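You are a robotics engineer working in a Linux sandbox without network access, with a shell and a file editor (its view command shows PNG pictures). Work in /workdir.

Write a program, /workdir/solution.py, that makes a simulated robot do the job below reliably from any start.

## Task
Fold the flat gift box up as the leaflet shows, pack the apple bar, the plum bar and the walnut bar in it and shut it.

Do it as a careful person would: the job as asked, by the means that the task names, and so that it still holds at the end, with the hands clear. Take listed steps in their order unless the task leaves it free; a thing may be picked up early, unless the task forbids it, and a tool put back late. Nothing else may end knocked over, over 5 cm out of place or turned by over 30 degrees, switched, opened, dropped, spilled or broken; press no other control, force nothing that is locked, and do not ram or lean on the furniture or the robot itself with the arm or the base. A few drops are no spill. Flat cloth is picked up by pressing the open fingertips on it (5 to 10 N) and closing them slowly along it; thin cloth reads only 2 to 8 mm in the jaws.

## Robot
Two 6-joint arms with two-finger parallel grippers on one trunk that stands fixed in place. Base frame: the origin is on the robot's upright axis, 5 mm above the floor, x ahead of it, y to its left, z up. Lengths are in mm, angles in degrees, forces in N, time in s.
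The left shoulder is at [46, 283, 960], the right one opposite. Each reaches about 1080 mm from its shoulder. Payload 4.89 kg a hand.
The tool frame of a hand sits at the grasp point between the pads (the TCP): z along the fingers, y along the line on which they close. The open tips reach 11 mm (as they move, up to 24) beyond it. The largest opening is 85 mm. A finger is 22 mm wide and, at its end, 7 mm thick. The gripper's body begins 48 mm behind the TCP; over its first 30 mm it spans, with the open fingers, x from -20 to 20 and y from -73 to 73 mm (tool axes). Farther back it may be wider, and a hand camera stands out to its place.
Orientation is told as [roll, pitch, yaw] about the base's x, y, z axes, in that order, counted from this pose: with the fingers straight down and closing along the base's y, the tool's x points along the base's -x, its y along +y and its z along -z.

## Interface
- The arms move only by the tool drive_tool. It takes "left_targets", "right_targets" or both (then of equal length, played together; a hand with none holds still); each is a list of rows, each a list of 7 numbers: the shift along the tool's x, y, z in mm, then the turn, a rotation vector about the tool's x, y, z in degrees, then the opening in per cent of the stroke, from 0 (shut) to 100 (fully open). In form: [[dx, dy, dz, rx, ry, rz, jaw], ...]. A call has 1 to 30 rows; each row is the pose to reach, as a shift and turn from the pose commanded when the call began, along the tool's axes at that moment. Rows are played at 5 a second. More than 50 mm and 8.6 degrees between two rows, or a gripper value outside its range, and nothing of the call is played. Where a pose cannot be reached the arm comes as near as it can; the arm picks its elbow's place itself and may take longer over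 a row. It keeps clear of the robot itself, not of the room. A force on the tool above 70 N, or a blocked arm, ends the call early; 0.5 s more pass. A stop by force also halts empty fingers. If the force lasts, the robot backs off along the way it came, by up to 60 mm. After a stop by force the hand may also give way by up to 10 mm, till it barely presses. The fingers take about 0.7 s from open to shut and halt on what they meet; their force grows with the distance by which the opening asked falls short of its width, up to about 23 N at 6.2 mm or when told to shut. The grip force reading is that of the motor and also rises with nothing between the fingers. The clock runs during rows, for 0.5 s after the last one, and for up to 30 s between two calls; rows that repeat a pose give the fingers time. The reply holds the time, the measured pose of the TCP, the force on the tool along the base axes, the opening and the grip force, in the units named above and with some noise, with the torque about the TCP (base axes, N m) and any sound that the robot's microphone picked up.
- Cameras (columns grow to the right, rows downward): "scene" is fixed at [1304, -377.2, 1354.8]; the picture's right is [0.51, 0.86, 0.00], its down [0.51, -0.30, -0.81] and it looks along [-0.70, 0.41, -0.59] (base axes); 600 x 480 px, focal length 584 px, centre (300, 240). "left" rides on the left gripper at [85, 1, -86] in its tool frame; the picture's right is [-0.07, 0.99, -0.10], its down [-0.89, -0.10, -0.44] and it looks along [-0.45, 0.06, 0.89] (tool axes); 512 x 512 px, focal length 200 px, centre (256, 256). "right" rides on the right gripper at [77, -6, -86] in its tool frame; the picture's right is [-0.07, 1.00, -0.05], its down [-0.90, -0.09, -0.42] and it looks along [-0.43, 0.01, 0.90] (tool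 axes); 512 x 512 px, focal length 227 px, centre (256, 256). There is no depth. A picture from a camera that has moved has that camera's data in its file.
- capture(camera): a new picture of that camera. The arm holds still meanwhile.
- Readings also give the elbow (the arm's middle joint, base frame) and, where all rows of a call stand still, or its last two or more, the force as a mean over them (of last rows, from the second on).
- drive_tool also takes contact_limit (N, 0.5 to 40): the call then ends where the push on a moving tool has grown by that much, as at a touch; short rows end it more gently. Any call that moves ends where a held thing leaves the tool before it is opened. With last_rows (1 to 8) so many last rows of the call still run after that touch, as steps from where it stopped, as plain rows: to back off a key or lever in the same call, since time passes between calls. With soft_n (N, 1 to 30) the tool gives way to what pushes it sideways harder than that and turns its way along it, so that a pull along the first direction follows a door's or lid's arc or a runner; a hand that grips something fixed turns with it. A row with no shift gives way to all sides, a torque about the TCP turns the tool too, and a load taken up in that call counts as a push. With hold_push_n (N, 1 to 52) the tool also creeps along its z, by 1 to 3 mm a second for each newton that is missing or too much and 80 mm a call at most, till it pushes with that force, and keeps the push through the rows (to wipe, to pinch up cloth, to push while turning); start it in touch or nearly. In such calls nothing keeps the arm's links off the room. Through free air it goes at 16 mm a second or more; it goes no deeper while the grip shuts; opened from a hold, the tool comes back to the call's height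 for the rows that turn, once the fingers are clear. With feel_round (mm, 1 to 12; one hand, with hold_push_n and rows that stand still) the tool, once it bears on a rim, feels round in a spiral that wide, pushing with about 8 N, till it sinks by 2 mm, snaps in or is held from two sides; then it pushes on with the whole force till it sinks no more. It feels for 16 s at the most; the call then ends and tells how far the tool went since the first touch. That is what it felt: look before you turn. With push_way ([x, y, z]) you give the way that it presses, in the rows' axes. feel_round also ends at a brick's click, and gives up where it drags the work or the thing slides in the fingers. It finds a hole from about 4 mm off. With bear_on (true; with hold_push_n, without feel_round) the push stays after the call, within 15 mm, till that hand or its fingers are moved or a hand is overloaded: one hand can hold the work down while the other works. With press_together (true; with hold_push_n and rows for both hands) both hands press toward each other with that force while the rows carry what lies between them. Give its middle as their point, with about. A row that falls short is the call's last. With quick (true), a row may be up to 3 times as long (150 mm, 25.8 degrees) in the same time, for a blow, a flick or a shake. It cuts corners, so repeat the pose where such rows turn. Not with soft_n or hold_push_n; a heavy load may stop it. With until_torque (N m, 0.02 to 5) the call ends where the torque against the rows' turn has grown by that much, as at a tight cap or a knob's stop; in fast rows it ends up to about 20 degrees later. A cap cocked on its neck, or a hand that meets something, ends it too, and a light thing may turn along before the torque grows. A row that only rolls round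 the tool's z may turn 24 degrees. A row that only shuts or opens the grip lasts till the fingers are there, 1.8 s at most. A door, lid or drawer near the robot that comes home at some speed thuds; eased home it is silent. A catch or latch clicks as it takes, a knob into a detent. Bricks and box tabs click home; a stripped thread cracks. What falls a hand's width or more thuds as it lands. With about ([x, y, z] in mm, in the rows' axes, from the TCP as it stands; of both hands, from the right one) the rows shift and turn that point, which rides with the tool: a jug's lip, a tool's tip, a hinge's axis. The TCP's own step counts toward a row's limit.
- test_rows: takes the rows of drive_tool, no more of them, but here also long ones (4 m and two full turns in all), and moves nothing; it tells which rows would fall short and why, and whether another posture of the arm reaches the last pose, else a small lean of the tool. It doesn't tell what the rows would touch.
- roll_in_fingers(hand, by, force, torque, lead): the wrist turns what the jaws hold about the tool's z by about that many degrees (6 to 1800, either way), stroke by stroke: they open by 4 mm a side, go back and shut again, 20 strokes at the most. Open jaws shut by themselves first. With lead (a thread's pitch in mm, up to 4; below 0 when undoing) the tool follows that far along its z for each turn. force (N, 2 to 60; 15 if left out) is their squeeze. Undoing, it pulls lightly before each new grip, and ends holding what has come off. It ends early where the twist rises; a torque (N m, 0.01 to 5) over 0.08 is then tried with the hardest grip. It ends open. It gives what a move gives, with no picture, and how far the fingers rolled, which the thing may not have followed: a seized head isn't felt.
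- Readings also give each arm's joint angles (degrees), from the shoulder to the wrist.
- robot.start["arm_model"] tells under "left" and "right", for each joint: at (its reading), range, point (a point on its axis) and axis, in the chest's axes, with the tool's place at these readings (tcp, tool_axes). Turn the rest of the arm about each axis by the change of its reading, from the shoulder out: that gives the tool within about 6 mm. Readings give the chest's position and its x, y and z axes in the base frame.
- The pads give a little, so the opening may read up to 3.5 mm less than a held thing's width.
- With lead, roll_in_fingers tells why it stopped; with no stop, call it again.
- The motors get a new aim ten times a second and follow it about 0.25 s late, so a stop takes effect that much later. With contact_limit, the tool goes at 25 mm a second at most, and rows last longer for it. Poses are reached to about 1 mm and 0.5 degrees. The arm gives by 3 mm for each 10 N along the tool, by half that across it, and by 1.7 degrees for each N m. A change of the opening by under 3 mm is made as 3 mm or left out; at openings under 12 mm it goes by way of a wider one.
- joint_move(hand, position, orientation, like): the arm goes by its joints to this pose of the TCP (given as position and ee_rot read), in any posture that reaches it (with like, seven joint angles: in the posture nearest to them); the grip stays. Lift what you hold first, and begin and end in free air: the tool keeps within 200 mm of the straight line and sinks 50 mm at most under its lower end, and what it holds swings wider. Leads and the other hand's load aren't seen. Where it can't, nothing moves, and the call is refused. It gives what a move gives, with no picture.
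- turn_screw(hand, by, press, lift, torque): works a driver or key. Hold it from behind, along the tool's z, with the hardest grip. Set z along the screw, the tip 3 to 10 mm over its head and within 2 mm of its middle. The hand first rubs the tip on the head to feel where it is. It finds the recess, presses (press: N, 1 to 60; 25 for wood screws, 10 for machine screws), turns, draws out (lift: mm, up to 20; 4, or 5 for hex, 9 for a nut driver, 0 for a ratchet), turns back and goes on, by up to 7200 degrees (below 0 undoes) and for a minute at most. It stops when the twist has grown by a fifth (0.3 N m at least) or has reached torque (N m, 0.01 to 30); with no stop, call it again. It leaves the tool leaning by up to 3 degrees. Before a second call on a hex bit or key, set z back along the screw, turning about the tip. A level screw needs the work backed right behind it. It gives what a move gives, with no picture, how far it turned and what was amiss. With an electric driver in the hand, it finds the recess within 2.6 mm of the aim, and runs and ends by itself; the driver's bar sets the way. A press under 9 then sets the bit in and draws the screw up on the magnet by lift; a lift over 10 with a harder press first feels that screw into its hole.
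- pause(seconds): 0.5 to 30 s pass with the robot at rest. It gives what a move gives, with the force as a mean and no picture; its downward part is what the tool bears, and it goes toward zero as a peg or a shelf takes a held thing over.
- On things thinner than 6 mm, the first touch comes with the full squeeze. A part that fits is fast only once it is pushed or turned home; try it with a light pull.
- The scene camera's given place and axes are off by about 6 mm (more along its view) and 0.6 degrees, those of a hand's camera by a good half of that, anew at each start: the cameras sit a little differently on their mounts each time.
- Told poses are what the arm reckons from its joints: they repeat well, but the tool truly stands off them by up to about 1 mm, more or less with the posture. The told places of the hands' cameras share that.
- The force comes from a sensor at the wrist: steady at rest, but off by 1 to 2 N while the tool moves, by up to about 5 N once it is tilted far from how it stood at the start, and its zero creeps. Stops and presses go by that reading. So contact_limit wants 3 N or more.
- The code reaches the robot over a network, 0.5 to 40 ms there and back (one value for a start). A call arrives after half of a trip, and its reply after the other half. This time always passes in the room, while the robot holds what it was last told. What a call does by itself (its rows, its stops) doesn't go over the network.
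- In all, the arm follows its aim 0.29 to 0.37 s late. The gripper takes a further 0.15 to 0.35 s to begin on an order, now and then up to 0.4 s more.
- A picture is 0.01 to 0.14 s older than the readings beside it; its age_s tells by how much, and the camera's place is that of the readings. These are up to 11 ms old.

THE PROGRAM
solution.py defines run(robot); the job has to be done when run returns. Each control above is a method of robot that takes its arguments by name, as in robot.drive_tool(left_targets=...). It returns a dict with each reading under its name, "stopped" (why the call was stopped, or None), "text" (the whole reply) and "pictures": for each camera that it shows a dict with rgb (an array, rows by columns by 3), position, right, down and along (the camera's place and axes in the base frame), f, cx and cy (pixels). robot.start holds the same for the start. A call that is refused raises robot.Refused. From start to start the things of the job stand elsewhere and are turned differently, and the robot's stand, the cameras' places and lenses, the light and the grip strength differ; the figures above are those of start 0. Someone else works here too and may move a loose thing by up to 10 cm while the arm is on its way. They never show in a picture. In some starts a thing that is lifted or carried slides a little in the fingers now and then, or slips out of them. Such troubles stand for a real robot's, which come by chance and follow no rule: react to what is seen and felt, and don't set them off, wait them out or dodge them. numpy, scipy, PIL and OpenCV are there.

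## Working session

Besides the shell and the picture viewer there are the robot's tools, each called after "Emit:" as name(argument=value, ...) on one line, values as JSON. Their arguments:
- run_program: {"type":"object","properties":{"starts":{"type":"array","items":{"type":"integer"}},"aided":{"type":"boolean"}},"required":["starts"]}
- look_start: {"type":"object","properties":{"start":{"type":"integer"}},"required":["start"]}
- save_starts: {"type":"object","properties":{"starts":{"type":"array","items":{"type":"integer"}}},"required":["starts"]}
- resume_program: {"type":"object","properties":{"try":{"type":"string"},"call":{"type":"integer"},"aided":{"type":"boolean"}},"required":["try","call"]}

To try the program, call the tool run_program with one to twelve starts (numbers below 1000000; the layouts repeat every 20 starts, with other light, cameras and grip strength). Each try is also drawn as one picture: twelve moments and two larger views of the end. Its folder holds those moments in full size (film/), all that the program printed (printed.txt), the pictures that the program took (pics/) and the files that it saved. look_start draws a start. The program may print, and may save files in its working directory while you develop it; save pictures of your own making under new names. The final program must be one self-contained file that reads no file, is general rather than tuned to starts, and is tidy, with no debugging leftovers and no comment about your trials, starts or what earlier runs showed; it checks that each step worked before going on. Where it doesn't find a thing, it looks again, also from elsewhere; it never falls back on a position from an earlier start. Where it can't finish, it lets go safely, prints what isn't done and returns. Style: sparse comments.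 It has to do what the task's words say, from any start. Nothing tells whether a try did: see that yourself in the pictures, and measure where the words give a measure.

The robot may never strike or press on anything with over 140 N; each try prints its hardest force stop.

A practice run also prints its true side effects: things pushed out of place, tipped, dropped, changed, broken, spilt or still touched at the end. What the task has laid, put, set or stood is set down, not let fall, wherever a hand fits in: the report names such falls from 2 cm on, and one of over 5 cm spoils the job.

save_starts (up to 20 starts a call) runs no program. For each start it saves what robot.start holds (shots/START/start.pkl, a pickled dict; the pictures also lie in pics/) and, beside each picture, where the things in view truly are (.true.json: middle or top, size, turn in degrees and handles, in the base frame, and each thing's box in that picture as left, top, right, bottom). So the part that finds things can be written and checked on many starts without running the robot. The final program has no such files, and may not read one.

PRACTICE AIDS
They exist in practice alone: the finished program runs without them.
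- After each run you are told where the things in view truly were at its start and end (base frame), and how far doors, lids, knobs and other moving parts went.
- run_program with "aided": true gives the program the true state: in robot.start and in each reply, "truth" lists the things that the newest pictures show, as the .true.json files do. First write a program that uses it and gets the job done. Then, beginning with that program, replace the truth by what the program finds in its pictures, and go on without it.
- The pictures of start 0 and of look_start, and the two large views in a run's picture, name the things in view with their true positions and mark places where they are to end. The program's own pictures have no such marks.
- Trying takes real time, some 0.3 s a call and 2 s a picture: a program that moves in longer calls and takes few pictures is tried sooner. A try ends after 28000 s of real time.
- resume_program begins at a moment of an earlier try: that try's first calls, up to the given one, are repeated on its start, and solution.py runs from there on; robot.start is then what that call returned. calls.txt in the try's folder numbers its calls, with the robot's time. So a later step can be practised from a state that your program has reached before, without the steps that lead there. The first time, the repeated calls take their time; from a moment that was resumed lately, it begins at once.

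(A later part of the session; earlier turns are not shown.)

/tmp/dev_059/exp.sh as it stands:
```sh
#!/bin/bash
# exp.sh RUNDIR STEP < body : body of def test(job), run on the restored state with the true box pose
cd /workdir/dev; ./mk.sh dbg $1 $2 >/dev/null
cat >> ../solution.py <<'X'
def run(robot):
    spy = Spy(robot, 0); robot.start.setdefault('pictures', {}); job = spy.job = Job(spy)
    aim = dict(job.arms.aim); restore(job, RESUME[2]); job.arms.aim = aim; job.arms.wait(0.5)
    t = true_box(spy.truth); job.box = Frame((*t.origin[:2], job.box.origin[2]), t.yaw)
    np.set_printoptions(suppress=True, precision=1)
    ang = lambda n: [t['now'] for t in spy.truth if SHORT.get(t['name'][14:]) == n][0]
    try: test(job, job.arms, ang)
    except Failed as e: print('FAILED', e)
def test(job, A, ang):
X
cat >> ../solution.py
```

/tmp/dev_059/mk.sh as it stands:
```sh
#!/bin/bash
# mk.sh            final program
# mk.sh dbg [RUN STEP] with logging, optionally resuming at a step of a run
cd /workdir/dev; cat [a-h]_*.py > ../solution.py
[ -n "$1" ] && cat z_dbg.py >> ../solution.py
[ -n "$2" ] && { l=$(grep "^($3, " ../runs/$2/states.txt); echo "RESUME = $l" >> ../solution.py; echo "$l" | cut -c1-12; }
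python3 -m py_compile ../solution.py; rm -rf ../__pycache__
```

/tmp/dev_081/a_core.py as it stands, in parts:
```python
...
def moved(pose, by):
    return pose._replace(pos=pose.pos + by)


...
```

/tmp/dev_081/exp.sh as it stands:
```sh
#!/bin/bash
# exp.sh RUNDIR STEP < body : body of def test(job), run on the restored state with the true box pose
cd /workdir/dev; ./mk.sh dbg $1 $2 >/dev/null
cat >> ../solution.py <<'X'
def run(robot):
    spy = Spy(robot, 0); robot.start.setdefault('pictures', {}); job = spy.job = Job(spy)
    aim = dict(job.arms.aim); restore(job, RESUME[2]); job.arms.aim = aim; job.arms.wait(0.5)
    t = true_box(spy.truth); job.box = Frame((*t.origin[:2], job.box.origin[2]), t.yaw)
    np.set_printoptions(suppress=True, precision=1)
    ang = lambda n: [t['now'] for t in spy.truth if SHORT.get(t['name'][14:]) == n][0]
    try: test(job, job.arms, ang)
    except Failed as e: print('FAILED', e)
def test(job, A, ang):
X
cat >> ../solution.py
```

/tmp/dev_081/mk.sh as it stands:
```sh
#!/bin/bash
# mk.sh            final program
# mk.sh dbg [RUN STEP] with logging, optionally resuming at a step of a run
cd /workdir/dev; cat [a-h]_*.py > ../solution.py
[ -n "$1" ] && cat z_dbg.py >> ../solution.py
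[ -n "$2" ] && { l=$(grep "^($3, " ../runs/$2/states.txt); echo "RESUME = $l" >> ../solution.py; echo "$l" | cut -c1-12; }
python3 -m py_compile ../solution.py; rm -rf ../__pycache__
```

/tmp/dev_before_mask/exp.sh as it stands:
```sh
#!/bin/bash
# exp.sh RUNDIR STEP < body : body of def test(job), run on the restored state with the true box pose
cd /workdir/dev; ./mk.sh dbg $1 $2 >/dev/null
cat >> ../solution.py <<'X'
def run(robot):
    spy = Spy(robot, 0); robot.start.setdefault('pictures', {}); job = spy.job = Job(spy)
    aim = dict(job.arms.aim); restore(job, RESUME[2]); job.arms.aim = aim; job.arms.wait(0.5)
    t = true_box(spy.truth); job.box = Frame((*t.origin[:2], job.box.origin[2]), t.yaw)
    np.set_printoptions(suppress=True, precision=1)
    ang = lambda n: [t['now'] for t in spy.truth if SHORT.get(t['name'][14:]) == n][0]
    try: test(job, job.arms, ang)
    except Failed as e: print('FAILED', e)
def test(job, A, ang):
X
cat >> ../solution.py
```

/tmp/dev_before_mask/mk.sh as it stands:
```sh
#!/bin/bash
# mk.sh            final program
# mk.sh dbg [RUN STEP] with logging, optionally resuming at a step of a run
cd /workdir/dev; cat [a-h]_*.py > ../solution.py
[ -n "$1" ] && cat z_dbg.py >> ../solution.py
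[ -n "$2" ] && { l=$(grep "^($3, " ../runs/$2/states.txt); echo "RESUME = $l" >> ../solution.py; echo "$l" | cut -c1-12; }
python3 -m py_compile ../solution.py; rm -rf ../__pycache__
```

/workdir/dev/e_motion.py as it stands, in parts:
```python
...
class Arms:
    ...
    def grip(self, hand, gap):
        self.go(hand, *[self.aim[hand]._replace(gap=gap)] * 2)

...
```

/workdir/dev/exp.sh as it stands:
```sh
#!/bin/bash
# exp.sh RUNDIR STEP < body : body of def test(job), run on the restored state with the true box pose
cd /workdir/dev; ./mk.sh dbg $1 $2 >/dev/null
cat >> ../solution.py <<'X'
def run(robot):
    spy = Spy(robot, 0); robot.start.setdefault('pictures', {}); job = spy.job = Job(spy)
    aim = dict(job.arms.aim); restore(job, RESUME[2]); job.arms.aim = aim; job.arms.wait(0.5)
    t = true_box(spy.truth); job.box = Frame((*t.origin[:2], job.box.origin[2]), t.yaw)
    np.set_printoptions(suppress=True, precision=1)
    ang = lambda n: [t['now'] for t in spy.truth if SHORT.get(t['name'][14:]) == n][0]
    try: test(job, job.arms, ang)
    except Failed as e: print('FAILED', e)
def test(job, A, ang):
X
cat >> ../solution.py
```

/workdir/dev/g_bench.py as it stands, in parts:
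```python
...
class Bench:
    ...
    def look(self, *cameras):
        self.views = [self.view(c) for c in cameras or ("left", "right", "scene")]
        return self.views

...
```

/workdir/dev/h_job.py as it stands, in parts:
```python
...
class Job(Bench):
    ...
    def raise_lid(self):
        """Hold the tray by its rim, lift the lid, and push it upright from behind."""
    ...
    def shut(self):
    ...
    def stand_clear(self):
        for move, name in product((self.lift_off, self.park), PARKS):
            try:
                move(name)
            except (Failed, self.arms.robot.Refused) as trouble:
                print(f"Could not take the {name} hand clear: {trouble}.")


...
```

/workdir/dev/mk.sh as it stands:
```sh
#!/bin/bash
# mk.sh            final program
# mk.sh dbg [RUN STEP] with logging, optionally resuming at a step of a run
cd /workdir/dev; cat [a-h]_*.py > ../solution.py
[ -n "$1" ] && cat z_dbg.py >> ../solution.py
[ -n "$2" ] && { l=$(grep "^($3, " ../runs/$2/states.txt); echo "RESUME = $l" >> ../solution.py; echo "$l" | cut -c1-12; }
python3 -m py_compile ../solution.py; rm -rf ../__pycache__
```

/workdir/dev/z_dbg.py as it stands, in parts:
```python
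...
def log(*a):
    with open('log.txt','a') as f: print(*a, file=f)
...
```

```bash
cd /workdir && grep -v "cap \|agreement\|settle" runs/085_start5003/log.txt | sed -n '/fold_back/,/ pry /p' | grep "fold_back\|LOST\|let_go\|track" | cut -c1-175; dev/exp.sh 084_start5003 9 <<'X'
    go, plan = job.go, [(12, 1), (12, 10)]
    def losing(hand, *poses, **k):
        if plan and len(poses) == plan[0][0] and poses[0].gap == 0 and sys._getframe(1).f_code.co_name == 'lift_lid':
            i = plan.pop(0)[1]; go(hand, *poses[:i + 1]); p = poses[i]; A.grip(hand.name, 25)
            out = moved(p, -p.rot[:, 2] * 35); go(hand, out._replace(gap=25)); A.grip(hand.name, 0); log('LOST', i)
            return go(hand, *poses[i + 3:] or poses[-1:], **k)
        return go(hand, *poses, **k)
    job.go = losing
    job.raise_lid(); job.shut(); job.stand_clear(); job.look(); log('DONE')
X
```

```text
29 fold_back 351s r(81.6,-5.5,80.7) F(-0.3,-0.8,1.0) g30 |
30 fold_back 352s r(82.1,-4.8,28.5) F(0.2,-1.1,1.6) g30 |
31 fold_back 354s r(82.1,-5.0,28.4) F(-0.5,-0.8,1.6) g3 |
32 fold_back 356s r(82.0,4.6,52.0) F(1.8,-4.0,1.9) g3 | B(0,4,26,0d,tilt14) LID=2 BW=12
33 fold_back 357s r(82.3,5.1,51.9) F(-0.5,-1.1,0.7) g25 | B(1,1,3,0d) LID=0 BW=-0
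34 fold_back 358s r(82.3,-12.2,93.0) F(0.5,-1.0,0.3) g25 |
35 fold_back 360s r(81.7,-12.0,93.3) F(0.1,-0.9,0.0) |
LOST 3
36 fold_back 364s r(81.4,113.4,93.8) F(-1.2,1.1,1.2) |
37 fold_back 366s l(-15.9,201.6,7.3) F(1.3,-3.8,33.1) g46 r(81.4,113.4,93.7) F(-1.4,1.0,0.8) |
38 fold_back 370s r(82.1,14.8,65.2) F(0.3,-0.1,1.3) |
39 fold_back 372s r(82.2,-5.2,60.6) F(-0.2,-0.8,2.0) |
40 fold_back 375s l(-15.6,201.8,7.4) F(1.3,-4.3,33.5) g46 r(82.2,-5.1,60.6) F(-0.3,-0.6,1.8) |
41 fold_back 377s r(81.6,-5.3,61.4) F(0.2,-0.7,1.6) g30 |
42 fold_back 378s r(81.8,-5.3,80.6) F(0.1,-1.1,0.4) g30 |
43 let_go 379s l(-16.3,199.8,74.3) F(0.2,-0.7,0.4) g52 |
   track 0.6 err(0'2,0'8,0'8,0'3)
   track 0.3 err(0'4,0'7,0'8,0'3)
53 fold_back 397s r(82.0,-5.1,80.7) F(-0.4,-0.3,1.3) g31 |
54 fold_back 398s r(82.1,-5.0,28.9) F(-0.4,-0.7,1.9) g31 |
55 fold_back 400s r(82.0,-4.8,28.1) F(0.4,-1.4,2.1) g3 |
56 fold_back 404s r(81.8,103.0,97.5) F(-0.1,-2.1,3.3) g3 | B(0,78,89,0d,tilt83) RS=90 BW=83 LBE=91
57 fold_back 406s r(82.2,103.5,98.0) F(-1.7,1.3,1.1) g25 | B(0,4,30,0d,tilt18) BW=18
58 fold_back 408s r(81.6,138.5,125.3) F(-1.7,1.4,0.4) g25 |
59 fold_back 409s r(81.4,138.2,125.8) F(-1.6,1.5,0.2) |
LOST 17
60 fold_back 410s r(81.7,112.9,94.1) F(-1.6,2.1,0.9) |
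61 fold_back 413s l(-15.8,201.1,7.1) F(1.3,-3.9,33.6) g47 r(81.8,113.0,94.1) F(-1.7,2.1,0.7) |
62 fold_back 414s r(82.2,96.7,96.7) F(-1.0,1.5,0.6) |
63 fold_back 416s r(81.8,96.9,96.2) F(-1.2,1.6,0.8) g25 |
64 fold_back 417s r(81.4,127.6,129.9) F(-0.9,1.1,0.4) g25 |
65 fold_back 418s r(81.7,127.1,129.4) F(-1.0,1.4,-0.2) |
LOST 2
66 fold_back 421s r(82.1,14.7,65.0) F(0.2,0.1,0.7) | B(0,1,16,0d,tilt9) BW=9
67 fold_back 423s r(82.2,-5.7,60.7) F(-0.3,-0.1,1.7) | B(0,1,6,0d,tilt2) BW=2
68 fold_back 427s l(-15.8,201.1,7.1) F(1.5,-3.4,33.5) g47 r(82.2,-5.6,60.8) F(0.2,-0.3,1.4) |
69 fold_back 428s r(81.8,-5.8,61.6) F(0.1,-0.4,1.3) g30 |
70 fold_back 429s r(81.3,-5.1,80.6) F(0.3,-0.9,0.6) g30 |
71 let_go 432s l(-16.4,200.4,74.5) F(-1.0,-0.1,0.4) g54 | B(0,1,2,0d) LID=-1 BW=3
   track 1.2 err(0'3,-0'4,0'5,0'1)
   track 4.2 err(2'8,1'2,5'8,0'7)
84 fold_back 451s r(82.1,-5.6,81.2) F(0.0,-0.2,0.8) g31 | B(3,1,8,1d,tilt3)
85 fold_back 452s r(82.1,-5.8,28.4) F(0.1,-0.8,1.5) g31 |
86 fold_back 454s r(83.7,-5.7,26.5) F(5.5,-1.0,1.5) g3 | RS=91
87 fold_back 458s r(82.6,111.8,97.7) F(3.3,-1.0,13.3) g3 | B(2,91,90,1d,tilt93) RS=90 LID=1 LBE=108 BW=91 RBE=108
88 fold_back 461s l(-16.1,202.5,7.2) F(-0.4,-6.1,33.2) g47 r(82.5,112.0,97.7) F(3.1,-1.2,13.3) g3 | LBE=111 RBE=111
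89 fold_back 465s r(83.6,13.8,64.7) F(6.3,-0.8,2.7) g3 | B(2,12,44,1d,tilt28) LID=0 BW=28 RBE=92 LBE=91
90 fold_back 466s r(83.7,-5.8,28.3) F(3.5,0.3,1.1) g3 | B(2,1,8,1d,tilt4) BW=4
91 fold_back 470s l(-16.2,202.5,7.3) F(-0.7,-6.1,33.8) g47 r(83.6,-5.8,28.2) F(3.1,0.5,1.0) g3 |
92 fold_back 472s r(81.4,-5.2,28.1) F(0.1,-1.0,1.2) g30 |
93 fold_back 474s r(81.6,-5.1,79.3) F(0.2,-0.6,0.9) g30 |
```

Emit:
resume_program(try="084_start5003", call=319, aided=true)

```text
start 5003: the program ran to its end; ended at 696 s after 80 calls; force stops 0; side effects: none; picture: runs/086_start5003/film.png
truly, at the start (base frame, mm): flat gift box middle [510.0, -74.0, 742.0], turned -153.0 degrees; apple bar middle [639.0, 59.0, 749.0], turned 119.0 degrees; flat gift box inside top [511.0, -76.0, 744.0], turned -153.0 degrees; plum bar middle [526.0, 163.0, 749.0], turned 148.0 degrees; walnut bar middle [720.0, -5.0, 749.0], turned -109.0 degrees; leaflet middle [709.0, 237.0, 874.0], turned -27.0 degrees; flat gift box back wall middle [561.0, -173.0, 742.0], turned to -0.0 degrees (shut 90.0, open 0.0); flat gift box lid middle [608.0, -267.0, 742.0], turned to 0.0 degrees (shut 90.0, open 0.0); flat gift box right back ear middle [466.0, -220.0, 742.0], turned to 0.0 degrees (shut 90.0, open 0.0); flat gift box right lid wing middle [524.0, -313.0, 742.0], turned to 0.0 degrees (shut 90.0, open 0.0); flat gift box left back ear middle [654.0, -125.0, 742.0], turned to 0.0 degrees (shut 90.0, open 0.0); flat gift box left lid wing middle [695.0, -227.0, 742.0], turned to 0.0 degrees (shut 90.0, open 0.0); flat gift box right side middle [416.0, -122.0, 742.0], turned to 0.0 degrees (shut 90.0, open 0.0); flat gift box lid flap middle [654.0, -357.0, 742.0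], turned to 0.0 degrees (shut 90.0, open 0.0); flat gift box left side middle [605.0, -27.0, 742.0], turned to 0.0 degrees (shut 90.0, open 0.0); flat gift box left front ear middle [554.0, 74.0, 742.0], turned to -0.0 degrees (shut 90.0, open 0.0)
truly, at the end (base frame, mm): leaflet middle [709.0, 237.0, 874.0], turned -27.0 degrees
truly, parts that move: flat gift box back wall turns from 90 (shut) to 0 (open) degrees: -0 at the start, -0 to 90.6 on the way, 90.2 at the end; flat gift box lid turns from 90 (shut) to 0 (open) degrees: 0 at the start, -1.6 to 90.3 on the way, 90.3 at the end; flat gift box right back ear turns from 90 (shut) to 0 (open) degrees: 0 at the start, 0 to 92.6 on the way, 92.2 at the end; flat gift box right lid wing turns from 90 (shut) to 0 (open) degrees: 0 at the start, 0 to 144.2 on the way, 87.9 at the end; flat gift box left back ear turns from 90 (shut) to 0 (open) degrees: 0 at the start, 0 to 91.7 on the way, 90.6 at the end; flat gift box left lid wing turns from 90 (shut) to 0 (open) degrees: 0 at the start, 0 to 141.2 on the way, 87.8 at the end; flat gift box right side turns from 90 (shut) to 0 (open) degrees: 0 at the start, 0 to 90.9 on the way, 90.3 at the end; flat gift box lid flap turns from 90 (shut) to 0 (open) degrees: 0 at the start, 0 to 136.6 on the way, 90 at the end
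```

```bash
cd /workdir && grep "lift_lid\|LOST\|DONE\|raise_lid" runs/086_start5003/log.txt | cut -c1-150 | tail -32; dev/mk.sh; md5sum solution.py; cp solution.py /tmp/solution_087.py; tail -12 solution.py; ls runs | sed 's/.*start//' | sort -n | uniq | tr '\n' ' '
```

```text
10 raise_lid 566s l(-44.2,-82.9,80.6) F(-0.7,0.4,0.1) |
13 raise_lid 567s l(-45.0,-83.9,58.3) F(-0.2,-0.0,0.0) |
14 raise_lid 568s l(-45.0,-83.7,54.4) F(0.2,-0.5,4.2) |
15 raise_lid 570s l(-45.0,-83.4,53.8) F(0.4,-0.9,15.6) |
16 lift_lid 571s r(39.4,297.2,18.5) F(-0.5,-2.0,1.4) g3 | FLAP=90
17 lift_lid 572s r(39.8,295.3,36.0) F(-0.5,-4.5,-0.2) g3 | BW=6
18 lift_lid 575s r(39.9,295.1,36.6) F(0.7,-0.3,-0.4) g25 | FLAP=78
19 lift_lid 576s r(40.1,293.3,71.7) F(0.2,-0.5,0.0) g25 |
20 lift_lid 577s r(40.2,293.2,71.9) F(0.1,-0.5,0.3) |
LOST 1
21 lift_lid 580s r(40.2,194.4,184.5) F(-0.7,-0.7,1.7) |
22 lift_lid 583s l(-45.0,-83.0,53.7) F(0.5,-0.3,15.1) r(40.3,194.4,184.6) F(-0.4,-0.5,1.9) |
23 lift_lid 585s r(40.7,191.5,186.7) F(-0.3,-0.6,1.7) g50 |
24 lift_lid 589s r(39.7,297.1,18.2) F(-0.6,-3.0,0.7) g3 | FLAP=86
25 lift_lid 592s r(40.6,210.1,174.6) F(-1.1,-0.6,0.2) g3 | FLAP=85 LID=5 BW=50
26 lift_lid 593s r(40.7,209.8,174.9) F(-0.3,-0.4,1.3) g25 | LID=-2 FLAP=78 BW=5
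27 lift_lid 594s r(40.4,183.1,196.7) F(0.0,-0.9,0.7) g25 |
28 lift_lid 596s r(40.5,182.9,196.8) F(0.1,-0.8,0.5) |
LOST 10
29 lift_lid 597s r(39.7,194.5,184.3) F(-0.3,-1.0,1.1) |
30 lift_lid 600s l(-45.0,-82.5,53.9) F(0.0,1.2,15.2) r(39.6,194.5,184.5) F(-0.5,-1.1,1.1) |
31 lift_lid 602s r(39.9,191.8,185.7) F(-0.6,-1.0,1.3) g50 |
32 lift_lid 606s r(40.0,297.6,18.2) F(-0.2,-2.6,0.5) g3 | FLAP=87
33 lift_lid 609s r(40.5,194.6,184.0) F(0.4,0.0,0.7) g3 | FLAP=86 LID=6 BW=54
34 lift_lid 613s l(-45.1,-82.5,53.9) F(-0.6,1.4,14.7) r(40.4,194.6,183.8) F(1.4,0.1,1.3) g3 |
35 lift_lid 614s r(39.4,272.4,102.5) F(0.4,-1.5,0.8) g3 | LID=2 BW=26
36 lift_lid 616s r(40.5,272.8,103.2) F(-0.1,-1.7,1.2) g30 | FLAP=78 LID=-1 BW=8
37 lift_lid 617s r(40.1,247.6,159.6) F(0.5,-0.5,0.4) g30 |
38 raise_lid 621s r(55.1,319.0,13.9) F(0.6,-0.3,0.7) |
39 raise_lid 626s r(54.8,99.7,192.9) F(-0.2,1.6,0.4) | LID=9 BW=83
40 raise_lid 627s r(87.2,18.9,155.8) F(-0.4,1.3,1.2) g50 | LID=31 BW=91
DONE
53b877bce5b4bb694d0e2a19846812d3  solution.py


def run(robot):
    job = Job(robot)
    steps = job.steps()
    for done, (_, step) in enumerate(steps):
        try:
            step()
        except (Failed, robot.Refused) as trouble:
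            print(f"Stopped: {trouble}. Not done: {', '.join(what for what, _ in steps[done:])}.")
            break
    job.stand_clear()
0 1 2 3 4 5 6 7 8 9 10 11 12 13 14 15 16 17 18 19 20 21 22 23 24 25 26 27 28 29 30 31 32 33 34 35 36 37 38 39 40 41 42 43 44 45 46 47 48 49 50 51 52 53 54 55 56 57 58 59 60 62 63 64 65 66 67 68 70 71 72 75 79 82 85 86 88 91 92 102 105 122 200 201 202 203 204 205 206 207 208 209 210 211 212 213 214 215 216 217 218 219 527 545 570 5003 9146 17004 28005 31019 39006 42018 48122 53017 64016 73311 75015 86014 97013 108012 140007 199909 219011 251019 288018 320010 362004 365788 431009 455506 542008 604415 653000 730503 764001 777002 777003 875002 918208 986003 
```

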